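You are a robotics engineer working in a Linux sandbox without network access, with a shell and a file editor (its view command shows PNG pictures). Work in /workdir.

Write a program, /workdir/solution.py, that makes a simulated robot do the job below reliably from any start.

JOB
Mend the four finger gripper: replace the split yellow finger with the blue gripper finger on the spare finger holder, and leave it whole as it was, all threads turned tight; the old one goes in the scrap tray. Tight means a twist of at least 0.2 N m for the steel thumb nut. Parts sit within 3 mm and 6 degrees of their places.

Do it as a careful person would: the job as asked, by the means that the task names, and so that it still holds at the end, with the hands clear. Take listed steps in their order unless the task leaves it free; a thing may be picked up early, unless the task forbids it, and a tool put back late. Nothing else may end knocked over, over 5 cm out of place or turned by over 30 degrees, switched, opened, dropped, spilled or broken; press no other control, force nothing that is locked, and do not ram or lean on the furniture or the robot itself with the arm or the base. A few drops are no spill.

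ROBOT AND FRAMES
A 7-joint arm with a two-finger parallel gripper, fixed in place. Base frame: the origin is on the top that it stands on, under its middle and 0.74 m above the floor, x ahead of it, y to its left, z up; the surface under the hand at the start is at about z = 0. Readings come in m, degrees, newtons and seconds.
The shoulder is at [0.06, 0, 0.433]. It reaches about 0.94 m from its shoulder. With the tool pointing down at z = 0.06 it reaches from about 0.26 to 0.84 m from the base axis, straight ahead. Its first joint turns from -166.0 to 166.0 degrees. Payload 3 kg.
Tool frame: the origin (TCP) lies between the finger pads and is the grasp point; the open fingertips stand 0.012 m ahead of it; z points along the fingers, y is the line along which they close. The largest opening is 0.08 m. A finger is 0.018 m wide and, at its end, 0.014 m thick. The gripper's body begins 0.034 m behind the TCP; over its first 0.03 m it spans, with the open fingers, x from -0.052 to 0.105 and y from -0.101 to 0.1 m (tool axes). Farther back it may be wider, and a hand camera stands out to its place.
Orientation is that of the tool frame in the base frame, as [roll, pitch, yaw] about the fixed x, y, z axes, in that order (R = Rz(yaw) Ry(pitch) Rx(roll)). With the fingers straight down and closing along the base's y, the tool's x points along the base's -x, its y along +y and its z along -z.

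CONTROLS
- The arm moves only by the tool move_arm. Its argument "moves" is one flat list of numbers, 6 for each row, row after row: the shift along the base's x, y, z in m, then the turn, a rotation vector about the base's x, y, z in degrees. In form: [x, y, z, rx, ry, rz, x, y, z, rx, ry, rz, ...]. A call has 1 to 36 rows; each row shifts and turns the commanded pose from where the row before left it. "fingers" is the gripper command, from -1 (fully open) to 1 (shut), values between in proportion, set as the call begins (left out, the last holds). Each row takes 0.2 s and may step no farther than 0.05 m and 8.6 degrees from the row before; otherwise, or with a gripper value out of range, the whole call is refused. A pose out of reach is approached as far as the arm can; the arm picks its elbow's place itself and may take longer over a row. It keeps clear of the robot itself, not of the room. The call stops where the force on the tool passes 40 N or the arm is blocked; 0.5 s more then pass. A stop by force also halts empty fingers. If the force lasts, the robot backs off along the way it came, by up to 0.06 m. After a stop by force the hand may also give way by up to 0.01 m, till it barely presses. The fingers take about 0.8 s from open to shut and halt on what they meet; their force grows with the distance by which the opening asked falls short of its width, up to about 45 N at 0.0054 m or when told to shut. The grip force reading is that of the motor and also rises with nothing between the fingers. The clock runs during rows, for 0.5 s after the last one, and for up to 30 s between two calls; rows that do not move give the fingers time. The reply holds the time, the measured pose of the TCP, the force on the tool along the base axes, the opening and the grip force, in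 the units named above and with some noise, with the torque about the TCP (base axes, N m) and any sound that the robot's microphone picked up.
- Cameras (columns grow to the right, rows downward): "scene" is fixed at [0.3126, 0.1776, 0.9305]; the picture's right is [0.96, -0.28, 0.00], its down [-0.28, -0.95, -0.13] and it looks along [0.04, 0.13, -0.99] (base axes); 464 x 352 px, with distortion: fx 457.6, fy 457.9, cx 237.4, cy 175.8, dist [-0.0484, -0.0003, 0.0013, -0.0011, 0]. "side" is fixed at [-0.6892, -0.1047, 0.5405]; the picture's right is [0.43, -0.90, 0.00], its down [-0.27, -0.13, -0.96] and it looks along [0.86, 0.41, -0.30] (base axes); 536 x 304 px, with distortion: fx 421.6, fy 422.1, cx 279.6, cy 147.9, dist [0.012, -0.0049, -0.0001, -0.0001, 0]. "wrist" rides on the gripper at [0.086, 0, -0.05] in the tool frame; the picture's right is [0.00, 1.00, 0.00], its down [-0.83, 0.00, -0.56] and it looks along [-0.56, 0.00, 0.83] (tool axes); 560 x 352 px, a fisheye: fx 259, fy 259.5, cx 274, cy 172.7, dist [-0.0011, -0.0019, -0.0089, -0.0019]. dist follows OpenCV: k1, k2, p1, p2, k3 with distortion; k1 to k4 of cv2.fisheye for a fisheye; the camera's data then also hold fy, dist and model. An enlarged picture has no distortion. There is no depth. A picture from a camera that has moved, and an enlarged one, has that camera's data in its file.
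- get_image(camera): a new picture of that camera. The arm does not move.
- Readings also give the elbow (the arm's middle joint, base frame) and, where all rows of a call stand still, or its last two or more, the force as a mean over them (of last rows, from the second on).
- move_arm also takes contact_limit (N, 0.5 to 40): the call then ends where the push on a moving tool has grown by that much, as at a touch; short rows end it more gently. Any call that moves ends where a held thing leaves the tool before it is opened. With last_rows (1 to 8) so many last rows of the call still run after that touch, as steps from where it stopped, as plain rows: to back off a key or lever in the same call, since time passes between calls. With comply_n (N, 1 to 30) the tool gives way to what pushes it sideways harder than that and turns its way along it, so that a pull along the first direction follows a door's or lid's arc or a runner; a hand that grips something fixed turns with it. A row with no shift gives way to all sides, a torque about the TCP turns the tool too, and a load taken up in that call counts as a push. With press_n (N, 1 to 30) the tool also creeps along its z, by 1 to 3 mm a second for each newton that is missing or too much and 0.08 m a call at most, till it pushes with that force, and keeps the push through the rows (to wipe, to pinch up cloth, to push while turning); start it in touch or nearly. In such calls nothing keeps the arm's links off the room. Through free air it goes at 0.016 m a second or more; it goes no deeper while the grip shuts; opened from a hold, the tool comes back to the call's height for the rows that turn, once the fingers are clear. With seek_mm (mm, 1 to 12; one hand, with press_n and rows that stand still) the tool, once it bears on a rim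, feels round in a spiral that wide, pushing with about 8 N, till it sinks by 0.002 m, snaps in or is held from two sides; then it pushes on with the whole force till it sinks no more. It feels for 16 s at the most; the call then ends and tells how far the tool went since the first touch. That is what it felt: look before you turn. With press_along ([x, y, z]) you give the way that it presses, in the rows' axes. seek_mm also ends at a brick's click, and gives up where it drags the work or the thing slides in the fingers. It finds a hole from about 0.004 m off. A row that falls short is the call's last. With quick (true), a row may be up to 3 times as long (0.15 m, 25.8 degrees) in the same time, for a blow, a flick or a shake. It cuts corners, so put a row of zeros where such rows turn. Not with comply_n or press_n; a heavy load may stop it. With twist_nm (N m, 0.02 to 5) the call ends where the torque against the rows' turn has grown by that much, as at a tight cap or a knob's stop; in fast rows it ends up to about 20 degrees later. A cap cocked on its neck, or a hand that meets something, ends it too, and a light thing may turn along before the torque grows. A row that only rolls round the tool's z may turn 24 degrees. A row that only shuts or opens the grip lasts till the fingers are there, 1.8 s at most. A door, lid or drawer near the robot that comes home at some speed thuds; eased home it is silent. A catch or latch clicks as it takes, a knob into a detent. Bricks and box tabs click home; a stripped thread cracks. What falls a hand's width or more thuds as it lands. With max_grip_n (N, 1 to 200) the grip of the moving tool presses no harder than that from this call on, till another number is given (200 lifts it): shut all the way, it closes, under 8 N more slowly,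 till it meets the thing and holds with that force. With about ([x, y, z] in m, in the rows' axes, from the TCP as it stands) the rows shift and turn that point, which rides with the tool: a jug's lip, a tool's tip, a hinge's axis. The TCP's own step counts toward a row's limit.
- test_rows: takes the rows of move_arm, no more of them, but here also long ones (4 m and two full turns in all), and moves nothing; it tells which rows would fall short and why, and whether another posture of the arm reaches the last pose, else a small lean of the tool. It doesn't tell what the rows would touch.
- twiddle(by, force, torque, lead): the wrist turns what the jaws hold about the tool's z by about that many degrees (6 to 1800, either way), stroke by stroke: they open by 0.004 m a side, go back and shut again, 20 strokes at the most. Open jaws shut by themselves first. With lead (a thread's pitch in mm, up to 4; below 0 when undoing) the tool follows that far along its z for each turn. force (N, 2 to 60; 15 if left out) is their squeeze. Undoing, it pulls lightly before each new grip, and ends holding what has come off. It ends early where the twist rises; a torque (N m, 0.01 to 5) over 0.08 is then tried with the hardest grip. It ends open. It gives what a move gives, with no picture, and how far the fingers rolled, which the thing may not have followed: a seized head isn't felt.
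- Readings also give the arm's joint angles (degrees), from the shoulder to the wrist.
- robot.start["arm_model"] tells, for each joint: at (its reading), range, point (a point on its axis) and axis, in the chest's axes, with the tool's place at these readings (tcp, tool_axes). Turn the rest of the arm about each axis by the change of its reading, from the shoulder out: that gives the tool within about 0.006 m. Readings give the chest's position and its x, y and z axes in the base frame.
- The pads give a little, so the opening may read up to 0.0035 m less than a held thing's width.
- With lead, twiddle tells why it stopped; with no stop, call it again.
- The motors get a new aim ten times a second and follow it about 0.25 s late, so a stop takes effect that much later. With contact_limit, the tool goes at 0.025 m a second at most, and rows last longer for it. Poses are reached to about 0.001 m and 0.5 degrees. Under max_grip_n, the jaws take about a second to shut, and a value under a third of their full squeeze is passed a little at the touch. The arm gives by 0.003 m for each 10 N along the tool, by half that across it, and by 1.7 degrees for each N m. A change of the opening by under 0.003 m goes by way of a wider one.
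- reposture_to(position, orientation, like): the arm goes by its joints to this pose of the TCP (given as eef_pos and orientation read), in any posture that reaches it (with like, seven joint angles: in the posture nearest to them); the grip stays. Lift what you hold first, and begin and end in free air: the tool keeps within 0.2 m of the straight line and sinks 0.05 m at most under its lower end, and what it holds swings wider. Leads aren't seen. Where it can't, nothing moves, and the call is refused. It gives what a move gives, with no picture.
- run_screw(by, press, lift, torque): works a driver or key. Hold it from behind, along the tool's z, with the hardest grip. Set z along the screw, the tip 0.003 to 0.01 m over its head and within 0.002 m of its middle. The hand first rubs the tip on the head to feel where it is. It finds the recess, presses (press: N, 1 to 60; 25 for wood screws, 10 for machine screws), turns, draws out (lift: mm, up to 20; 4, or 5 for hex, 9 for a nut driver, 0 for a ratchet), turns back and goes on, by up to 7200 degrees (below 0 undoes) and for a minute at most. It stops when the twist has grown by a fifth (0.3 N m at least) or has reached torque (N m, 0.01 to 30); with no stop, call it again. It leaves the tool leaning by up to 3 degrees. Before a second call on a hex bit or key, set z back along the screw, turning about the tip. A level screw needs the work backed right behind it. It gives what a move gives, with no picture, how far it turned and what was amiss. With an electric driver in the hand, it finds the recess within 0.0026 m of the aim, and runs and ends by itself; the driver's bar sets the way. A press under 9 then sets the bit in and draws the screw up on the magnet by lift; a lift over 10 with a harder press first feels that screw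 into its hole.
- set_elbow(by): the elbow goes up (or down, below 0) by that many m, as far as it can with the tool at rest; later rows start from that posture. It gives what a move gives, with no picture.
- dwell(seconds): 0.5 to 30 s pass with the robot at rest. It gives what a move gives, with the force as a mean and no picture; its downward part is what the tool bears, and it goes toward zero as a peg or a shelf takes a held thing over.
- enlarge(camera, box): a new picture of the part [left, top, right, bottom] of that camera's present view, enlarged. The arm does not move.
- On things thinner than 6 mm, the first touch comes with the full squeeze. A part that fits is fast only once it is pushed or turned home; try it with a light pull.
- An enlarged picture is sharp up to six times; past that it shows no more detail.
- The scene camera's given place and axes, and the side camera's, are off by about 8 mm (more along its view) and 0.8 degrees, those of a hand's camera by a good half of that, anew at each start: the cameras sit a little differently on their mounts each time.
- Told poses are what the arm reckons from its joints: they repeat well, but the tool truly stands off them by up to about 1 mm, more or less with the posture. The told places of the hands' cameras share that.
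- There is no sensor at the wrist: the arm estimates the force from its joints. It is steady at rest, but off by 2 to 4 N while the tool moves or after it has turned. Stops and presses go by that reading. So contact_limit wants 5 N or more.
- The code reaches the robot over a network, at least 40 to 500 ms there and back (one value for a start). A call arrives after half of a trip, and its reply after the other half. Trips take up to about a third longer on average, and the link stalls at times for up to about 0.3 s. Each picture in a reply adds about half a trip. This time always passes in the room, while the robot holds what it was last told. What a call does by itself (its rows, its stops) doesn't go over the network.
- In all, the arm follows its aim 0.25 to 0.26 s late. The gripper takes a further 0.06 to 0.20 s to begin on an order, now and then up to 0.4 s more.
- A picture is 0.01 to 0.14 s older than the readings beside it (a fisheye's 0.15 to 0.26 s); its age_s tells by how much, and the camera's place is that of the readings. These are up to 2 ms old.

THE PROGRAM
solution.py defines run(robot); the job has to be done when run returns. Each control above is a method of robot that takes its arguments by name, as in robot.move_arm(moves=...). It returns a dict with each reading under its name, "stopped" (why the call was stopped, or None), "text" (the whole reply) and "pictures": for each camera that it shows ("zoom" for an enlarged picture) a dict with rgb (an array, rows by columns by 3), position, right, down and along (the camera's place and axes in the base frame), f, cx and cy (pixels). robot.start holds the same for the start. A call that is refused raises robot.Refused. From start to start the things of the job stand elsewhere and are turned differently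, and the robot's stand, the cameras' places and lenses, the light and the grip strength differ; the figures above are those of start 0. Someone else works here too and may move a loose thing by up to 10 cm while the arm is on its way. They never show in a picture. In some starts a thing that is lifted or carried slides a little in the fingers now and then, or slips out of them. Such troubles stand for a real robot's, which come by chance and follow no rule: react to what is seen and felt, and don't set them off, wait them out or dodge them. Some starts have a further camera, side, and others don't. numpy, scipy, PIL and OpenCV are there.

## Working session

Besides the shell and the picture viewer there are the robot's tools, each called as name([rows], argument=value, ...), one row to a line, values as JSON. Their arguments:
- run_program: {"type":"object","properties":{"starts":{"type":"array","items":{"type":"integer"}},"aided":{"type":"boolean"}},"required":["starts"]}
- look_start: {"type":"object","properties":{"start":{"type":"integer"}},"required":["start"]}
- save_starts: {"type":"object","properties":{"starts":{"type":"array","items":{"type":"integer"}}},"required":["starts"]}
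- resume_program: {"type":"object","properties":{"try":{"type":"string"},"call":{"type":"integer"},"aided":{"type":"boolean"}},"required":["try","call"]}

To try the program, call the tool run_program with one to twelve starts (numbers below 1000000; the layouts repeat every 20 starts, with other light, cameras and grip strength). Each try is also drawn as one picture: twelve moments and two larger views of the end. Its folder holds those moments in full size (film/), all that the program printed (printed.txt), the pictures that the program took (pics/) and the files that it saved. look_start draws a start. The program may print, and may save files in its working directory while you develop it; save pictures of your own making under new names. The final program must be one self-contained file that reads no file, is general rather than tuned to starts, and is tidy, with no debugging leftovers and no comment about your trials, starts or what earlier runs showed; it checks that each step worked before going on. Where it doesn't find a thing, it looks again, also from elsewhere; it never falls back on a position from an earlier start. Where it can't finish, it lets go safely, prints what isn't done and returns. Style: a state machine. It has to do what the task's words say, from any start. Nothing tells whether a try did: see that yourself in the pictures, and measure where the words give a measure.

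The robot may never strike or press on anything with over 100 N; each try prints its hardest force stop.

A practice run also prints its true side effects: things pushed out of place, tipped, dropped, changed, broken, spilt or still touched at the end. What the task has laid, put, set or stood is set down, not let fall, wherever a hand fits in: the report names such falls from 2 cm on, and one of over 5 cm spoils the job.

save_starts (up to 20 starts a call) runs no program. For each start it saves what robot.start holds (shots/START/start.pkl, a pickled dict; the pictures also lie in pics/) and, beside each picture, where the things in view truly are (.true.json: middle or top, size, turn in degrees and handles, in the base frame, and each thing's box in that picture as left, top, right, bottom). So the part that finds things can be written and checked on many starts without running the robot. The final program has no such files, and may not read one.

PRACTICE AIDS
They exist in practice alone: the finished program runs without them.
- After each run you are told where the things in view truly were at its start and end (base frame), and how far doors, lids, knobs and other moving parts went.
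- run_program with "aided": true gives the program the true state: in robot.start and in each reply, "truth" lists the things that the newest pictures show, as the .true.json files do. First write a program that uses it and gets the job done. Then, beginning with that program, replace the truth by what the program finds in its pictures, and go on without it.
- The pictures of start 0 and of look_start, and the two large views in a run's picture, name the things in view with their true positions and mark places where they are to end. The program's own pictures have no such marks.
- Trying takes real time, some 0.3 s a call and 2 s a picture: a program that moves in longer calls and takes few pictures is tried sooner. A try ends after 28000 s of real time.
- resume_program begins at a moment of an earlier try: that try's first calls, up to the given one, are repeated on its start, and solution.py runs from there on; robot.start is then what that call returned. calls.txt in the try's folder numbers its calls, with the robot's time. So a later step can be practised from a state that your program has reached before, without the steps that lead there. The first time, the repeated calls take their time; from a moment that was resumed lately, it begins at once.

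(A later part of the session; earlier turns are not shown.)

```bash
cd /workdir && ls && wc -l src/*.py && cat build.py
```

```text
build.py
d1.txt
d2.txt
dall.txt
dev
drift.npy
dry.py
dryall.sh
e1.py
e10.py
e11.py
e2.py
e3.py
e4.py
e5.py
e6.py
e7.py
e8.py
e9.py
mont.py
nooks.json
o1.txt
o2.txt
p1.py
p2.py
p3.py
pics
push0.pkl
push1.pkl
rk0.pkl
rk1.pkl
runs
shots
solution.py
src
src_0440
src_0930
src_1200
src_1400
src_1530
src_1630
src_1815
src_push
start0
t1.py
t10.py
t100.py
t101.py
t102.py
t11.py
t12.py
t13.py
t14.py
t15.py
t16.py
t17.py
t18.py
t19.py
t2.py
t20.py
t21.py
t22.py
t23.py
t24.py
t25.py
t26.py
t27.py
t28.py
t29.py
t3.py
t30.py
t31.py
t4.py
t40.py
t41.py
t42.py
t43.py
t44.py
t45.py
t46.py
t47.py
t48.py
t49.py
t5.py
t50.py
t51.py
t52.py
t53.py
t54.py
t55.py
t56.py
t57.py
t58.py
t59.py
t6.py
t60.py
t61.py
t62.py
t63.py
t64.py
t65.py
t66.py
t67.py
t68.py
t69.py
t7.py
t70.py
t71.py
t72.py
t73.py
t74.py
t75.py
t76.py
t77.py
t78.py
t79.py
t8.py
t80.py
t81.py
t82.py
t83.py
t84.py
t85.py
t86.py
t87.py
t88.py
t89.py
t9.py
t90.py
t91.py
t92.py
t93.py
t94.py
t95.py
t96.py
t97.py
t98.py
t99.py
tips0.pkl
tips1.pkl
tr.py
v
   135 src/10_geom.py
    76 src/20_kin.py
   163 src/30_shapes.py
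   232 src/40_vision.py
   168 src/45_finding.py
    69 src/50_parts.py
   109 src/55_arm.py
   224 src/60_pilot.py
   234 src/65_eyes.py
   159 src/70_plans.py
    73 src/75_rake.py
   438 src/80_job.py
  2080 total
"""build.py [final] | [extra=file] [snap=path] [code=...]"""
import sys,glob,base64,os
s=''.join(open(f).read() for f in sorted(glob.glob('src/*.py')))
exec(open('dev/lint.py').read()); lint(s)
a=dict(x.split('=',1) if '=' in x else (x,1) for x in sys.argv[1:])
if 'final' not in a:
    s+=open('dev/shim.py').read()
    if 'snap' in a:
        f=glob.glob(a['snap']+'*.snap'); f.sort(key=os.path.getmtime); f=f[-1]; n,st=os.path.basename(f)[1:-5].split('_',1)
        s+='SNAP=%r; SNAP_N=%d; SNAP_STATE=%r\n'%(base64.b64encode(open(f,'rb').read()).decode(),int(n),st); print(f,int(n),st)
    if 'extra' in a: s+=open(a['extra']).read()
    if 'code' in a: s+=a['code']+'\n'
open('solution.py','w').write(s); compile(s,'solution.py','exec')
```

```bash
cd /workdir && cat src/80_job.py
```

```text
# ---------------------------------------------------------------- the job

THREAD = 0.0075                     # length over which a nut runs on its stud
LEAD = 0.00125 * 2 * SWEEP / 360    # how far it runs in one stroke
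STEP = 0.005                        # how far a part slides in its guides between two looks
NUDGES = [(0, 0), (0, 0.0008), (0, -0.0008), (0.0008, 0), (-0.0008, 0), (0, 0), *circle(0.0014, count=8), *circle(0.0023, count=12)]
GENTLE = 20.0                       # N with which the jaws meet a nut that cannot give way
TRIES = 40                          # searches for and grips on one part
TWIST = 0.45                        # N m; the reading is rough, so this is well over the 0.2 N m that are asked


class Job:
    """The state machine. Each state is a method that returns the next one."""

    def __init__(self, robot):
        self.arm = Arm(robot)
        self.pilot = Pilot(self.arm, robot.start)
        self.eyes = Eyes(self.arm, self.pilot)
        self.tray = Part("scrap tray", SCRAP_TRAY, lost=True)
        self.planner = Planner(self.pilot, self.eyes, self.tray)
        self.parts, self.views = [], []     # the gripper's parts in the order of assembly; wide views not yet out of date
        self.scrap = self.spare = self.due = self.part = self.width = self.target = None
        self.raking = None                  # set while a finger is needed as a rake
        self.setbacks = 0
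        self.shaken = self.inspected = False    # since the last inspection: something has fallen; nothing has been touched

    def run(self, state):
        while state:
            try:
                state = state()
            except Exception as trouble:
                print(f"{state.__name__}: {trouble}")
                if isinstance(trouble, Slipped):
                    self.forget_held()
                    self.shaken = True
                elif not isinstance(trouble, NoWay):
                    self.pilot.balked.append(self.pilot.goal)
                self.setbacks += 1
                state = None if state == self.give_up else self.recover if self.setbacks < 25 else self.give_up

    def done(self, part):
        if part.lost or part is self.pilot.held:
            return False
        if part is self.scrap:
            inside = apply(inverse(self.tray.place) @ part.place, part.shape.vertices)
            return (np.abs(inside[:, :2]) < (0.074, 0.054)).all() and inside[:, 2].min() < 0.01
        return part.seated and (part.tight or part.kind is not THUMB_NUT)

    def blinded(self):
        """The plate, when it is held, covers the camera's view."""
        return self.pilot.held is not None and self.pilot.held.kind is RETAINER

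    def forget_held(self):
        if part := self.pilot.held:
            part.place, part.lost, self.pilot.held = self.arm.tool @ self.pilot.grasp, True, None

    def landings(self, part, tool, grasp, width):
        """Cost and pose of the places where the part could go next, and the state that puts it there."""
        home = []
        if part is self.scrap:
            home = [(cost, place, self.set_down) for cost, place in self.planner.in_tray(part, tool, grasp, width)]
        elif part is self.due and not part.lost:
            home = [(cost, place, self.insert) for cost, place in self.planner.on_seat(part, tool, grasp, width)]
        yield from home
        yield from ((cost + 6 * (part is self.due), place, self.set_down) for cost, place in self.planner.on_table(part, tool, grasp, width))

    def errands(self, cost, tool, width):
        """The cheapest places to put the part from this grip. It costs more to leave that open."""
        grasp = inverse(tool) @ self.part.place
        landings = list(islice(self.landings(self.part, tool, grasp, width), 3))
        return [(cost + extra, tool, grasp, width, place) for extra, place, *_ in landings + [(first[0] + 3, None) for first in landings[:1]]]

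    def plans(self, cost, tool, grasp, width, place):
        """Choices for the pilot that begin with this grip on the part, and from which the arm can go straight on to the place."""
        part, planner = self.part, self.planner
        here, ways = [*planner.sweep(part, tool), self.over(part, part.place, grasp)], [[]]
        if place is not None:
            routes = self.pilot.routes(here[-1], self.over(part, place, grasp), (part, grasp))
            ways = [way + planner.sweep(part, place @ inverse(grasp)) for way in routes]
        return [(cost + 0.3 * rank, planner.above(tool, None, 0.05), here + way, grasp, width) for rank, way in enumerate(ways)]

    def over(self, part, place, grasp):
        """The tool's pose at which the part, so gripped, is free above the place."""
        return self.planner.above(place @ inverse(grasp), (part, grasp), self.headroom(part, place) + 0.005)

    def headroom(self, part, place):
        """How far the part has to rise from this place to be free."""
        over_seat = apart(place, part.seat) < 0.015 and place[2, 3] > 0.05
        return max(0.015, part.seat[2, 3] + part.kind.entry + 0.012 - place[2, 3]) if over_seat else 0.015

    # States

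    def survey(self):
        """Finds the gripper, the leaflet behind it and the bare table."""
        self.pilot.fixtures, self.pilot.parts, self.pilot.leaflet = [(STAND, SAME)], [], None
        base, split, view = self.eyes.find_base()
        self.views = self.eyes.map_bench(base, view)
        near, far = sorted(STUDS, key=lambda stud: np.linalg.norm(apply(base, (*stud, 0))[:2] - SHOULDER))
        self.scrap = Part("split yellow finger", YELLOW_FINGER, 0, slot_pose(split))
        self.spare = Part("spare blue finger", BLUE_FINGER, 0, slot_pose(split), lost=True)
        parts = [self.scrap, self.spare, *(Part("blue finger", BLUE_FINGER, 0, slot_pose(slot)) for slot in SLOTS if slot != split),
                 Part("retainer plate", RETAINER, 1, pose((0, 0, PLATE_Z))),
                 Part("far spacer", RED_SPACER, 2, pose((*far, SPACER_Z))), Part("near spacer", RED_SPACER, 2, pose((*near, SPACER_Z))),
                 Part("near thumb nut", THUMB_NUT, 3, pose((*near, NUT_Z)), threaded=True),
                 Part("far thumb nut", THUMB_NUT, 3, pose((*far, NUT_Z)), threaded=True)]
        group = [(BODY, SAME)] + [(part.shape, part.seat) for part in parts if part is not self.spare]
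        self.pilot.fixtures = [(STAND, SAME)] + [(shape, base @ place) for shape, place in group]
        self.eyes.calibrate(base, group, self.views)
        base = self.eyes.base
        for part in parts:
            part.seat = base @ part.seat
            part.place = None if part.lost else part.seat.copy()
        self.pilot.fixtures = [(STAND, SAME), (BODY, base)] + [(STUD, base @ pose((*stud, 0))) for stud in STUDS]
        self.parts, self.pilot.parts = parts, [self.tray, *parts]
        return self.choose

    def choose(self):
        """Decides what comes next: the lowest part that is not in order, or first whatever holds it down."""
        if self.pilot.missing() and not self.blinded():
            return self.search
        self.views = []
        if self.planner.kept is None:
            self.planner.keep_room_for(next(part for part in self.parts if part.kind is RETAINER))
        self.due = next((part for part in self.parts if not self.done(part)), None)
        if self.pilot.held and self.raking and self.raking.part.pushes > 0 and not any(self.planner.grips(self.raking.part)):
            return self.rake
        self.raking = None
        if self.pilot.held:
            return self.carry
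        if self.shaken or self.due is None:
            return self.finish if self.inspected and not self.shaken else self.inspect
        self.inspected = False
        covered = self.due.mounted or self.due is not self.scrap
        self.part = next((part for part in self.parts[::-1] if covered and part.layer > self.due.layer and part.mounted), self.due)
        self.part.tries += 1
        return self.reach if self.part.tries < TRIES else self.give_up

    def search(self):
        """Looks for a lost part, first where it was and then all round."""
        part = self.pilot.missing()[0]
        part.tries += 1
        centre = (self.eyes.base if part.place is None else part.place)[:3, 3]
        tour, tried = [], []
        for radius, count, turn in ((0.2, 6, 0), (0.33, 8, -60)):
            tour += [(centre, turn), (centre, 60), *((apply(self.eyes.base, (*offset, 0)), turn) for offset in circle(radius, count=count))]
        for stop in [*self.views, *tour] if part.tries < TRIES else ():
            with suppress(NoWay):
                view = stop if isinstance(stop, View) else self.eyes.overview(*stop)
                for point in ([part.shape.middle(part.seat)] if part.mounted else []) + self.eyes.sightings(view, part)[:3]:
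                    if sum(np.linalg.norm(point - other) < 0.02 for other in tried) < 3:
                        tried.append(point)
                        if self.eyes.examine(part, point):
                            return self.choose
        print(f"The {part.name} is nowhere to be found.")
        return self.give_up

    def reach(self):
        """Takes the open jaws round the part, by a grip from which it can also be put where it has to go.

        If there is no such grip on a loose part, a finger that stands free is taken instead, as a rake.
        """
        part, rake = self.part, self.spare if self.part is self.scrap else self.scrap
        try:
            *_, grasp, self.width = self.pilot.go(in_order(in_order(islice(self.planner.grips(part), 40), self.errands), self.plans))
        except NoWay:
            if self.raking or part.mounted or part.pushes <= 0 or rake.mounted or tilt_of(rake.place) > 30:
                raise
            self.raking, self.part, part.pushes = Raking(self.planner, part), rake, part.pushes - 1
            return self.reach
        self.arm.spread(self.width + SLACK)
        if not self.eyes.watch(self.arm.look()):
            return self.choose
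        for _ in range(1 if part.mounted else 2):       # a loose part may be moved until the last moment
            if not self.eyes.confirm(part):
                return self.choose
            tool = self.gripping(part, grasp)
            self.arm.follow([at_height(tool, self.arm.tool[2, 3]), raised(tool, 0.032)])
        if not self.arm.feel(tool[2, 3], 0.003):
            part.lost = True
            raise Trouble(f"the jaws met something on their way round the {part.name}")
        if part.kind is THUMB_NUT and part.mounted and part is self.due and not part.tight:
            return self.tighten
        return self.loosen if part.threaded else self.lift

    def gripping(self, part, grasp):
        """The tool's pose for the grip on the part as it is now seen, with the jaws' closing line level."""
        tool, hover = part.place @ inverse(grasp), self.arm.aim
        turn = 0 if part.round and abs(part.place[2, 2]) > 0.8 else wrap(heading(tool[:3, 1]) - heading(hover[:3, 1]))
        return pose(tool[:3, 3] - hover[:3, 3]) @ spun(hover, turn)

    def stroke(self, middle, way, **limits):
        """Turns the nut by one stroke, anticlockwise for way 1. True if a limit ended the stroke."""
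        self.arm.move(spun(middle, -way * SWEEP), wait=1, fingers=1 - (self.width + 0.009) / 0.04)
        self.arm.move(wait=1, fingers=1.0, max_grip_n=GENTLE)
        stopped = self.arm.move(spun(middle, way * SWEEP), wait=1, max_grip_n=self.part.kind.squeeze, **limits)
        if abs(self.arm.opening - self.width) > 0.004:
            self.part.lost = True
            raise Trouble(f"the {self.part.name} is not between the jaws")
        return stopped

    def cramped(self, middle):
        """Whether the arm's posture, which creeps from stroke to stroke, leaves too little room for another."""
        return self.pilot.ease(self.arm.joints[None], [self.arm.tool, *self.planner.sweep(self.part, middle)])[0] < 1

    def follows_pull(self):
        """Whether the gripped nut follows a light pull. If it doesn't, the hand lets up again."""
        start, z = self.arm.aim, self.arm.tool[2, 3]
        self.arm.move(raised(start, 0.0025), raised(start, 0.0025))
        if self.arm.tool[2, 3] - z > 0.0015:
            return True
        self.arm.move(start)
        return False

    def loosen(self):
        """Undoes a nut until it comes off the end of its stud."""
        nut, middle, start = self.part, self.arm.aim, self.part.place
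        nut.tight, left = False, nut.seat[2, 3] + THREAD - start[2, 3]
        for rise in np.arange(1, 70) * LEAD:
            self.stroke(raised(middle, min(rise, left)), 1)
            nut.place = raised(start, min(rise, left))
            if rise > left - 0.0005 and self.follows_pull():
                nut.threaded, nut.place = False, raised(start, self.arm.tool[2, 3] - middle[2, 3])
                return self.lift
            if self.cramped(middle):
                return self.release
        nut.lost = True
        raise Trouble(f"the {nut.name} does not come loose")

    def lift(self):
        """Grips the part and draws it straight up until it is free."""
        part, arm = self.part, self.arm
        arm.shut(part.kind.squeeze)
        if not -0.004 < arm.opening - self.width < 0.0025:
            part.lost = True
            raise Trouble(f"the jaws do not hold just the {part.name}")
        gripped, seated = arm.tool, part.seated
        self.pilot.held, self.pilot.grasp = part, inverse(gripped) @ part.place
        part.lost = abs(self.pilot.grasp[1, 2]) > 0.17 and not part.mounted      # gripped askew, it may have turned
        top = part.place[2, 3] + self.headroom(part, part.place)
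        if part.kind is RETAINER and part.mounted:
            freed = self.slide(at_height(levelled(part.place), part.seat[2, 3]), top - part.seat[2, 3], 2 * STEP)
        else:
            freed = arm.feel(gripped[2, 3] + top - part.place[2, 3], 0.004, limit=10)
        if not freed:
            arm.feel(gripped[2, 3], 0.002)
            part.threaded = part.kind is THUMB_NUT and part.mounted
            self.forget_held()
            raise Trouble(f"the {part.name} does not come free")
        if part.kind is RETAINER and seated:
            self.pilot.grasp = self.eyes.locate_in_hand(self.eyes.look_at_hand())
            offset = apply(gripped @ self.pilot.grasp @ inverse(part.seat), gripped[:3, 3]) - gripped[:3, 3]
            part.seat[:2, 3] += np.clip(offset[:2] / 2, -0.0007, 0.0007)
        return self.rake if self.raking else self.carry

    def rake(self):
        """Pushes the stuck part towards the open with the held finger, and comes back the same way."""
        part, arm, pilot = self.raking.part, self.arm, self.pilot
        pilot.grasp = self.eyes.locate_in_hand(self.eyes.look_at_hand())
        part.lost, left, part.pushes = True, part.pushes - 1, 0
        _, _, (first, last), place = pilot.go(self.raking.choices())
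        part.pushes, self.shaken = left, True
        swept = np.vstack([apply(each, part.shape.cloud(0.005)) for each in (part.place, place)])
        for other in pilot.parts:
            if not (other.lost or other.mounted or other is pilot.held):
                other.lost = other.shape.gap(apply(inverse(other.place), swept)) < 0.02      # it may be pushed along
        arm.follow([raised(first, 0.04)])
        if not arm.feel(first[2, 3], 0.003):
            raise Trouble(f"the {pilot.held.name} met something on its way behind the {part.name}")
        arm.move(last, stride=0.003, contact_limit=8)
        arm.move(first, stride=0.005, contact_limit=12)
        part.place = place
        return self.recover

    def carry(self):
        """Takes the held part over its next place, and checks that all is as expected there."""
        part, arm, grasp = self.pilot.held, self.arm, self.pilot.grasp
        *_, self.target, state = self.pilot.go((cost, self.over(part, place, grasp), self.planner.sweep(part, place @ inverse(grasp)), place, state)
                                               for cost, place, state in islice(self.landings(part, arm.tool, grasp, self.width), 60))
        if abs(arm.opening - self.width) > 0.005:
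            raise Slipped(f"the {part.name} is no longer between the jaws")
        if state == self.set_down and not self.blinded():
            if not self.eyes.watch(arm.look()) or part is self.scrap and not self.eyes.confirm(self.tray):
                return self.choose
        return state

    def set_down(self):
        """Lowers the held part until the table or the tray takes it."""
        part, arm = self.pilot.held, self.arm
        if not part.lost:
            self.pilot.grasp = self.eyes.locate_in_hand(self.eyes.look_at_hand())
        put = self.target @ inverse(self.pilot.grasp)
        hovers = part is not self.scrap and (part.shape.bottom(self.target) > 0.001 or tilt_of(self.target) > 2)
        arm.follow([at_height(put, arm.tool[2, 3]), raised(put, 0.1 if part.lost else 0.03)])
        if arm.feel(put[2, 3] + 0.004, 0.003) and arm.feel(put[2, 3] - 0.006 * (not hovers), 0.001) and not hovers:
            raise Trouble(f"nothing takes the weight of the {part.name}")
        if arm.tool[2, 3] > put[2, 3] + (0.02 if part.lost else 0.005):
            self.eyes.map.block(part.shape.middle(self.target))
            raise Trouble(f"something is in the way of the {part.name}")
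        part.place, part.lost = self.target, hovers or part.lost
        return self.release

    def slide(self, line, end, step):
        """Moves the held part, kept level, up or down to the height `end` over the pose `line`. True if it gets there.

        Where the part catches, it backs off and tries again a little to the side. The plate turns in the jaws
        before a catch can be felt, so it is looked at after each step.
        """
        part, arm, pilot = self.pilot.held, self.arm, self.pilot
        way, nudges = np.sign(step), list(NUDGES)
        height, caught_at = self.extreme(line, 1), None
        while nudges and way * (end - height) > 0:
            put = line @ inverse(pilot.grasp)
            if way < 0 and self.planner.tightness(part, put, self.width, part) is None:
                return False
            put = pose(line[:3, :2] @ nudges[0]) @ put
            shift, turn = difference(arm.aim, raised(put, height))
            if np.linalg.norm(shift) > 0.0003 or np.linalg.norm(turn) > 0.15:
                arm.move(at_height(arm.aim, put[2, 3] + height), raised(put, height), contact_limit=15)
            free = arm.feel(put[2, 3] + height + step, abs(step) / 4 + 1e-6, 6 if way < 0 else 10)
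            turned = part.kind is RETAINER and self.eyes.moved_in_hand()
            if not turned and (free or way * (arm.tool[2, 3] - put[2, 3] - end) > 0):
                height += step
                if height > part.kind.entry + 0.001:
                    arm.trim()
                if caught_at is not None and way * (height - caught_at) > 0.003:
                    line, nudges, caught_at = pose(line[:3, :2] @ nudges[0]) @ line, list(NUDGES), None
            else:
                caught_at, nudges = self.extreme(line, -way), nudges[1:]
                height = caught_at - way * 0.002
        return bool(nudges)

    def extreme(self, line, way):
        """By how much the held part's highest (way 1) or lowest point is higher than at the pose `line`."""
        now, there = (way * apply(place, self.pilot.held.shape.vertices)[:, 2] for place in (self.arm.tool @ self.pilot.grasp, line))
        return way * (now.max() - there.max())

    def insert(self):
        """Lowers the held part to its seat, or a nut to the start of its thread."""
        part, arm = self.pilot.held, self.arm
        view = self.eyes.look_at_hand(part.seat)
        self.pilot.grasp = self.eyes.locate_in_hand(view)
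        line = self.target if self.blinded() else pose(self.eyes.seat_offset(view)) @ self.target
        put, rest = line @ inverse(self.pilot.grasp), THREAD * (part.kind is THUMB_NUT)
        arm.follow([at_height(put, arm.tool[2, 3]), raised(put, part.kind.entry + 0.012)])
        if not self.slide(line, rest + 0.0028, -STEP):
            raise Trouble(f"the {part.name} does not go in")
        arm.feel(arm.tool[2, 3] - 0.006, 0.001)
        if abs(self.extreme(self.target, -1) - rest) > 0.003:
            raise Trouble(f"the {part.name} does not come to rest on its seat")
        part.place = raised(self.target, rest)
        return self.tighten if part.kind is THUMB_NUT else self.release

    def tighten(self):
        """Runs a nut down its stud, and on until it has withstood the twist three times.

        Weak jaws slip on the nut before the full twist is reached, so less is asked with each further stroke.
        """
        nut, arm = self.part, self.arm
        middle, start, left, firm = arm.aim, nut.place, nut.place[2, 3] - nut.seat[2, 3], 0
        if self.pilot.held:
            arm.move(spun(middle, -SWEEP))
        self.pilot.held = None
        for count in range(1, int(left / LEAD) + 20):
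            drop, beyond = min(count * LEAD, left), count - left / LEAD
            twist = float(np.interp(beyond, (4, 12), (TWIST, 0.3)))
            firm += self.stroke(raised(middle, -drop), -1, twist_nm=twist, swing=4.3 if beyond > -2 else 8.51) and beyond > -1
            nut.threaded, nut.place = True, raised(start, -drop)
            if count == 3 and beyond < -8 and self.follows_pull():
                nut.threaded, self.pilot.held, self.pilot.grasp = False, nut, inverse(middle) @ start
                raise Trouble(f"the {nut.name} does not take to its thread")
            if firm == 3:
                nut.place, nut.tight = nut.seat.copy(), True
                return self.release
            if count > 3 and not firm and self.cramped(middle):
                return self.release
        nut.lost = True
        raise Trouble(f"the {nut.name} does not get tight")

    def release(self):
        """Lets go, rises and looks whether the part stands as it should."""
        part, arm = self.part, self.arm
        self.pilot.held = None
        arm.spread(self.width + SLACK)
        if not arm.feel(arm.tool[2, 3] + 0.03, 0.004, limit=8):
            raise Trouble("the hand is caught")
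        arm.follow([self.planner.above(arm.tool, None, 0.03)])
        if not part.lost:
            self.eyes.confirm(part)
        return self.choose

    def recover(self):
        """Backs straight out after a setback."""
        arm = self.arm
        if not self.pilot.held:
            arm.spread(max(arm.opening, (self.width or 0) + SLACK))
        arm.wary = not arm.feel(max(arm.tool[2, 3] + 0.01, 0.21), 0.004, limit=12) or arm.wary
        return self.choose if self.parts else self.survey

    def inspect(self):
        """Looks over the gripper from two sides, and into the tray."""
        views = []
        for _ in range(2):
            self.pilot.go_to_see(apply(self.eyes.base, (0, 0, 0.1)), 0.22, (10, 30), views)
            views.append(self.arm.look())
            self.eyes.watch(views[-1])
        for part in self.parts:
            if part.mounted and not part.round:
                self.eyes.confirm(part, views)
        if self.due is None and not self.scrap.lost:
            self.pilot.go_to_see(self.scrap.shape.middle(self.scrap.place), 0.26, (10, 30), thing=self.scrap)
            self.eyes.confirm(self.tray)
            self.eyes.confirm(self.scrap)
        self.shaken, self.inspected = False, True
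        return self.choose

    def finish(self):
        self.arm.follow([at_height(self.arm.tool, max(self.arm.tool[2, 3], 0.28))])
        print("Done: the spare finger is in, both nuts are tight and the split finger is in the scrap tray.")

    def give_up(self):
        """Puts down what is held, clears the hand and tells what is left."""
        arm, left = self.arm, [part.name for part in self.parts if not self.done(part)]
        print("Not done:", ", ".join(left) if left else "the last inspection" if self.parts else "the whole job")
        self.due = None
        if self.pilot.held:
            with suppress(Trouble, arm.robot.Refused):
                self.carry()
            with suppress(Trouble):
                arm.feel(0.0, 0.002)
            arm.spread(self.width + SLACK)
        arm.feel(max(arm.tool[2, 3] + 0.01, 0.28), 0.004, limit=12)


def run(robot):
    job = Job(robot)
    job.run(job.survey)
```

```bash
cd /workdir && cat src/10_geom.py src/20_kin.py src/30_shapes.py
```

```text
"""Mends the four finger gripper: takes it apart, scraps the split finger, fits the spare, closes it again."""

import copy
from contextlib import suppress
from dataclasses import dataclass, replace
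from functools import cached_property, lru_cache, partial
from itertools import islice, product
from operator import itemgetter

import cv2
import numpy as np
from scipy import ndimage
from scipy.spatial import ConvexHull
from scipy.spatial.transform import Rotation

UP = np.array([0.0, 0.0, 1.0])
SAME = np.eye(4)
HEAD = itemgetter(0)


class Trouble(Exception):
    """A step did not work out."""


class NoWay(Trouble):
    """The arm can't get where it should; it has not moved."""


class Slipped(Trouble):
    """The held part has left the jaws."""


# ---------------------------------------------------------------- geometry

def pose(position=(0, 0, 0), turn=(0, 0, 0)):
    """4 x 4 transform from a position and a rotation vector in degrees."""
    matrix = np.eye(4)
    matrix[:3, :3] = Rotation.from_rotvec(turn, degrees=True).as_matrix()
    matrix[:3, 3] = position
    return matrix


def yawed(degrees, position=(0, 0, 0)):
    return pose(position, (0, 0, degrees))


def hand_pose(position, yaw, lean=0.0):
    """Tool pointing down, its camera towards `yaw` and raised by `lean`."""
    return yawed(yaw, position) @ pose(turn=(180, 0, 0)) @ pose(turn=(0, lean, 0))


def raised(matrix, height):
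    return pose(height * UP) @ matrix


def at_height(matrix, z):
    return raised(matrix, z - matrix[2, 3])


def inverse(matrix):
    return np.linalg.inv(matrix)


def apply(matrix, points):
    return np.asarray(points, float) @ matrix[:3, :3].T + matrix[:3, 3]


def heading(vector):
    return np.degrees(np.arctan2(vector[1], vector[0]))


def spun(matrix, degrees):
    """Turned about the vertical through its own origin."""
    return yawed(degrees, matrix[:3, 3]) @ pose(-matrix[:3, 3]) @ matrix


def tilt_of(matrix):
    return np.degrees(np.arccos(np.clip(matrix[2, 2], -1, 1)))


def levelled(place):
    """Upright, by the least turn."""
    axis = np.cross(place[:3, 2], UP)
    return pose(place[:3, 3], unit(axis) * tilt_of(place)) @ pose(-place[:3, 3]) @ place


def wrap(degrees, period=360.0):
    return (degrees + period / 2) % period - period / 2


def difference(a, b):
    """Shift (m) and turn (rotation vector, degrees) that lead from pose a to pose b."""
    turn = Rotation.from_matrix(b[:3, :3] @ a[:3, :3].T).as_rotvec(degrees=True)
    return b[:3, 3] - a[:3, 3], turn


def apart(a, b):
    """Level distance between two poses."""
    return np.linalg.norm(a[:2, 3] - b[:2, 3])


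def between(a, b, stride, swing):
    """Poses after a up to b, at most `stride` m and `swing` degrees apart."""
    shift, turn = difference(a, b)
    count = int(max(1, np.ceil(np.linalg.norm(shift) / stride), np.ceil(np.linalg.norm(turn) / swing)))
    steps = []
    for share in np.arange(1, count + 1) / count:
        step = pose(turn=turn * share) @ a
        step[:3, 3] = a[:3, 3] + shift * share
        steps.append(step)
    return steps


def along(poses, stride, swing):
    steps = []
    for a, b in zip(poses, poses[1:]):
        steps += between(a, b, stride, swing)
    return steps


def in_order(options, variants):
    """The variants of the options, the cheapest first, worked out only as far as they are needed.

    Options and variants begin with their cost. The options come in order, and none costs more than its variants.
    """
    waiting = []
    for option in options:
        while waiting and waiting[0][0] <= option[0]:
            yield waiting.pop(0)
        waiting = sorted([*waiting, *variants(*option)], key=HEAD)
    yield from waiting


def unit(vectors):
    return vectors / np.maximum(np.linalg.norm(vectors, axis=-1, keepdims=True), 1e-12)


# ---------------------------------------------------------------- arm model

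LINK = 0.06


class Kinematics:
    """The arm's joints, for many postures at once."""

    def __init__(self, start):
        model, chest = start["arm_model"], np.array(start["chest position"])
        self.rest = np.array(model["at"])
        self.low, self.high = np.array(model["range"], float).T
        self.low[3] = max(self.low[3], 42)      # a straighter elbow leaves no reach in hand
        self.points = np.array(model["point"]) + chest
        self.axes = unit(np.array(model["axis"]))
        self.cross = np.array([np.cross(np.eye(3), axis) for axis in self.axes])
        self.tool = pose(np.array(model["tcp"]) + chest)
        self.tool[:3, :3] = Rotation.from_matrix(np.array(model["tool_axes"]).T).as_matrix()

    def forward(self, joints):
        """Tool poses, points on the joint axes, and the axes."""
        angles = np.radians(joints - self.rest)[:, :, None, None]
        turns = np.eye(3) + np.sin(angles) * self.cross + (1 - np.cos(angles)) * (self.cross @ self.cross)
        frame = np.tile(np.eye(4), (len(joints), 1, 1))
        points, axes = [], []
        for i, point in enumerate(self.points):
            points.append(frame[:, :3, :3] @ point + frame[:, :3, 3])
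            axes.append(frame[:, :3, :3] @ self.axes[i])
            frame[:, :3, :3] = frame[:, :3, :3] @ turns[:, i]
            frame[:, :3, 3] = points[-1] - frame[:, :3, :3] @ point
        return frame @ self.tool, np.stack(points, 1), np.stack(axes, 1)

    def links(self, joints):
        """Middles of balls, LINK in radius, that cover elbow, forearm and wrist."""
        _, points, axes = self.forward(joints)
        elbow, wrist, flange = points[:, 3], points[:, 4], points[:, 6]
        bulge = wrist + 0.075 * axes[:, 5]
        return np.stack([points[:, 2], elbow + 0.06 * axes[:, 3], elbow - 0.06 * axes[:, 3], wrist, bulge, bulge - 0.1 * axes[:, 4],
                         wrist - 0.2 * axes[:, 4] + 0.03 * axes[:, 5], flange - 0.11 * axes[:, 6]], 1)

    def fold_room(self, joints):
        """Room between the wrist's bulge and the shoulder's housing when the arm is folded."""
        _, points, axes = self.forward(joints)
        return np.linalg.norm(points[:, 4] + 0.075 * axes[:, 5] - points[:, 1] - 0.08 * axes[:, 1], axis=1) - 0.143

    def tool_at(self, joints):
        return self.forward(joints[None])[0][0]

    def solve(self, joints, goal, rounds):
        """Go to `goal` by the least joint motion, as the robot does. Also tells which postures got there."""
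        for _ in range(rounds):
            tool, points, axes = self.forward(joints)
            turn = Rotation.from_matrix(goal[:3, :3] @ tool[:, :3, :3].transpose(0, 2, 1)).as_rotvec()
            error = np.hstack([goal[:3, 3] - tool[:, :3, 3], turn])
            columns = np.concatenate([np.cross(axes, tool[:, None, :3, 3] - points), axes], 2)
            gram = columns.transpose(0, 2, 1) @ columns + 1e-5 * np.eye(6)
            step = (columns @ np.linalg.solve(gram, error[:, :, None]))[:, :, 0]
            joints = joints + np.degrees(step * np.minimum(1, 0.4 / (np.abs(step).max(1, keepdims=True) + 1e-9)))
        return joints, np.abs(error).max(1) < 0.004

    def postures(self, goal):
        """A spread of all postures that reach `goal`."""
        random, middle = np.random.default_rng(0), (self.low + self.high) / 2
        joints = random.uniform(self.low, self.high, (250, 7))
        for rounds, copies, slack in ((25, 4, 40), (8, 4, 15), (8, 0, 0)):
            joints, reached = self.solve(joints, goal, rounds)
            joints = wrap(joints - middle) + middle
            joints = joints[reached & (self.margin(joints) > -slack)]
            joints = joints[np.unique(np.round(joints / (10 + slack)), axis=0, return_index=True)[1]]
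            joints = np.vstack([joints, *(random.normal(joints, slack) for _ in range(copies))])
        return joints

    def margin(self, joints):
        return np.minimum(joints - self.low, self.high - joints).min(1)


# ---------------------------------------------------------------- shapes

def oblong(x, y, corner=0.0, middle=(0, 0)):
    """Outline of a rectangle with half sides x and y and rounded corners."""
    angles = np.radians([a + b for a in (0, 90, 180, 270) for b in ((0, 30, 60, 90) if corner else (45,))])
    signs = np.repeat([(1, 1), (-1, 1), (-1, -1), (1, -1)], len(angles) // 4, axis=0)
    return middle + signs * (x - corner, y - corner) + corner * np.c_[np.cos(angles), np.sin(angles)]


def circle(radius, middle=(0, 0), count=24):
    angles = np.linspace(0, 2 * np.pi, count, endpoint=False)
    return middle + radius * np.c_[np.cos(angles), np.sin(angles)]


def level(outline, *heights):
    """The outline laid at each height: an edge, or the corners of a prism."""
    return np.vstack([np.c_[outline, np.full(len(outline), z)] for z in heights])


def box(xs, ys, zs):
    return np.array([(x, y, z) for x in xs for y in ys for z in zs])


class Shape:
    """Convex solids, with the sharp edges and round flanks by which a camera can tell their pose."""

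    def __init__(self, solids, edges=(), flanks=(), spacing=0.002):
        hulls = [ConvexHull(corners) for corners in solids]
        self.corners = [hull.points[hull.vertices] for hull in hulls]
        self.planes = [np.unique(hull.equations.round(6), axis=0) for hull in hulls]
        self.vertices = np.vstack(self.corners)
        self.triangles = np.vstack([hull.points[hull.simplices] for hull in hulls])
        self.extent = self.vertices.min(0), self.vertices.max(0)
        self.size = np.linalg.norm(np.subtract(*self.extent))
        points, tangents = [np.zeros((0, 3))], [np.zeros((0, 3))]
        for loop in edges:
            for a, b in zip(loop, np.roll(loop, -1, 0)):
                count = int(max(1, round(np.linalg.norm(b - a) / spacing)))
                points.append(a + (b - a) * (np.arange(count)[:, None] + 0.5) / count)
                tangents.append(np.tile(unit(b - a), (count, 1)))
        self.edges, self.tangents = np.vstack(points), np.vstack(tangents)
        self.flanks = np.vstack([np.zeros((0, 6)), *flanks])

    def bottom(self, place):
        return apply(place, self.vertices)[:, 2].min()

    def middle(self, place):
        return apply(place, np.mean(self.extent, 0))

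    @lru_cache(maxsize=None)
    def cloud(self, spacing):
        """Points spread over the surface."""
        points = []
        for a, b, c in self.triangles:
            count = int(max(np.linalg.norm([b - a, c - a, c - b], axis=1)) / spacing) + 1
            i, j = np.array([(i, j) for i in range(count + 1) for j in range(count + 1 - i)]).T / count
            points.append(a + i[:, None] * (b - a) + j[:, None] * (c - a))
        points = np.vstack(points)
        spread = points[np.unique(np.round(points / spacing), axis=0, return_index=True)[1]]
        return np.vstack([spread, self.vertices])

    def gap(self, points, within=0.03):
        """Least distance from the points to the shape, up to `within`; below 0 inside."""
        columns = np.ascontiguousarray(points.T)
        near = columns[:, ((columns > self.extent[0][:, None] - within) & (columns < self.extent[1][:, None] + within)).all(0)]
        if not near.size:
            return within
        return min((planes[:, :3] @ near + planes[:, 3:]).max(0).min(initial=within) for planes in self.planes)

    def hides(self, points, eye, slack):
        """Which points lie behind the shape, grown by `slack`, as seen from the eye."""
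        hidden = np.zeros(len(points), bool)
        for planes in self.planes:
            height = points @ planes[:, :3].T + planes[:, 3] - slack
            rise = (eye - points) @ planes[:, :3].T + 1e-12
            crossing = -height / rise
            hidden |= np.where(rise < 0, crossing, 0).max(1, initial=0) < np.where(rise > 0, crossing, 1).min(1, initial=1)
        return hidden


def flank(outline, *heights):
    """Outermost points of an upright round wall, each with its outward normal."""
    normals = circle(1.0, count=60)
    points = level(outline[np.argmax(normals @ outline.T, 1)], *heights)
    return np.hstack([points, level(normals, *np.zeros(len(heights)))])


def cross_outline(length, corner):
    block, bar = oblong(0.040, 0.045, 0.006), oblong(length, 0.017, corner)
    quarter = np.vstack([bar[:4], [(0.040, 0.017)], block[:4]])
    half = np.vstack([quarter, quarter[::-1] * (-1, 1)])
    return np.vstack([half, -half]), block, bar


# The gripper to be mended, in its own frame: x along the studs' line, z up from the table.
SLOTS = [(x, y) for x in (-0.020, 0.020) for y in (-0.025, 0.025)]
STUDS = [(-0.068, 0.0), (0.068, 0.0)]
POCKET_Z, BODY_Z, PLATE_Z, SPACER_Z, NUT_Z, STUD_Z = 0.066, 0.072, 0.076, 0.085, 0.0975, 0.103


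def make_plate():
    outline, block, bar = cross_outline(0.102, 0.006)
    holes = [oblong(0.0115, 0.0096, middle=(x, 1.008 * y)) for x, y in SLOTS]
    holes += [circle(0.0045, stud, 12) for stud in STUDS]
    return Shape([level(part, -0.004, 0.004) for part in (block, bar)],
                 [level(loop, z) for loop in [outline, *holes] for z in (-0.004, 0.004)], spacing=0.003)


def make_body():
    outline, block, bar = cross_outline(0.080, 0.008)
    solids = [level(block, 0.05, BODY_Z), level(bar, 0.05, BODY_Z), level(circle(0.04, count=12), 0, 0.05),
              box((-0.047, 0.047), (-0.047, 0.047), (0, 0.012)), *PORT.corners]
    pockets = [oblong(0.0135, 0.0135, middle=slot) for slot in SLOTS]
    return Shape(solids, [level(loop, BODY_Z) for loop in [outline, *pockets]])


def make_finger():
    """Standing on its flange, the bellows towards +x."""
    def section(z, count):
        front, side = (np.interp(z, (0.012, 0.055, 0.092), sizes) for sizes in ((0.0087, 0.0083, 0.0048), (0.0105, 0.0101, 0.0075)))
        angles = np.linspace(-np.pi / 2, np.pi / 2, count)
        belly = np.c_[(front + 0.002) * np.cos(angles) - 0.002, side * np.sin(angles)]
        return np.vstack([(-0.008, 0.0004 - side), belly, (-0.008, side - 0.0004)])

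    corner = np.array([(0.013, 0.008), (0.0118, 0.0118), (0.008, 0.013)])
    flange = np.vstack([apply(yawed(turn), level(corner, 0))[:, :2] for turn in (0, 90, 180, 270)])
    stem = [level(section(z, 7), z) for z in (0.006, 0.055, 0.094)] + [level(oblong(0.004, 0.004, middle=(-0.004, 0)), 0.098)]
    beads = [flank(section(z, 41), z - 0.001, z + 0.001) for z in np.linspace(0.0118, 0.0923, 8)]
    return Shape([level(flange, 0, 0.006), np.vstack(stem)], [level(flange, 0), level(flange, 0.006)], beads)


PORT = Shape([box((-0.018, -0.002), (0.03, 0.058), (0.015, 0.04))])
PLATE, BODY, FINGER = make_plate(), make_body(), make_finger()
STUD = Shape([level(circle(0.004, count=12), BODY_Z, STUD_Z)], [level(circle(0.003, count=12), STUD_Z)],
             [flank(circle(0.004, count=60), *np.linspace(0.083, 0.1, 6))])
NUT = Shape([level(circle(0.013, count=12), -0.0025, 0.0075), level(circle(0.008, count=12), -0.0075, 0)],
            [level(circle(radius), z) for radius, z in ((0.0125, 0.0075), (0.0051, 0.0075), (0.0129, -0.002), (0.0081, -0.0075))],
            [flank(circle(0.01295, count=60), -0.001, 0.002, 0.005)])
SPACER = Shape([level(circle(0.0101, count=12), -0.005, 0.005)],
               [level(circle(radius), side * z) for radius, z in ((0.0101, 0.0042), (0.00455, 0.005)) for side in (-1, 1)],
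               [flank(circle(0.0101, count=60), -0.002, 0.002)])
TRAY_FLOOR = 0.004
TRAY = Shape([level(oblong(0.075, 0.055, 0.008), 0, TRAY_FLOOR),
              *(box((side * 0.071, side * 0.075), (-0.052, 0.052), (0, 0.03)) for side in (-1, 1)),
              *(box((-0.072, 0.072), (side * 0.051, side * 0.055), (0, 0.03)) for side in (-1, 1))],
             [level(oblong(0.075, 0.055, 0.008), 0.03)], spacing=0.006)
LEAFLET = Shape([np.vstack([box((-0.6, 0.6), (0, -0.4), (0,)), box((-0.6, 0.6), (-0.175, -0.4), (0.27,))]),
                 box((-2, 2), (-0.2, -2), (0, 2))])     # with the wall behind it
STAND = Shape([box((-0.2, 0.148), (-0.222, 0.222), (0, 0.102))])

# The robot's own hand, in the tool frame; a jaw is given for the opening 0.
PALM = Shape([box((-0.019, 0.019), (-0.102, 0.102), (-0.034, -0.06)), box((-0.03, 0.03), (-0.102, 0.102), (-0.06, -0.105)),
              box((-0.053, -0.02), (-0.016, 0.016), (-0.044, -0.082)), box((0.074, 0.106), (-0.0135, 0.0135), (-0.042, -0.075)),
              np.vstack([box((0.02, 0.03), (-0.012, 0.012), (-0.085, -0.105)), box((0.075, 0.09), (-0.012, 0.012), (-0.06, -0.08))]),
              level(circle(0.052, count=12), -0.1, -0.2)])
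JAW = Shape([box((-0.009, 0.009), (0, 0.014), (-0.012, 0.012)),
             np.vstack([box((-0.009, 0.009), (0.004, 0.015), (-0.008,)), box((-0.0105, 0.0105), (0.01, 0.029), (-0.034,))])])


def jaws(tool, opening):
    return [(JAW, tool @ yawed(turn) @ pose((0, opening / 2, 0))) for turn in (0, 180)]
```

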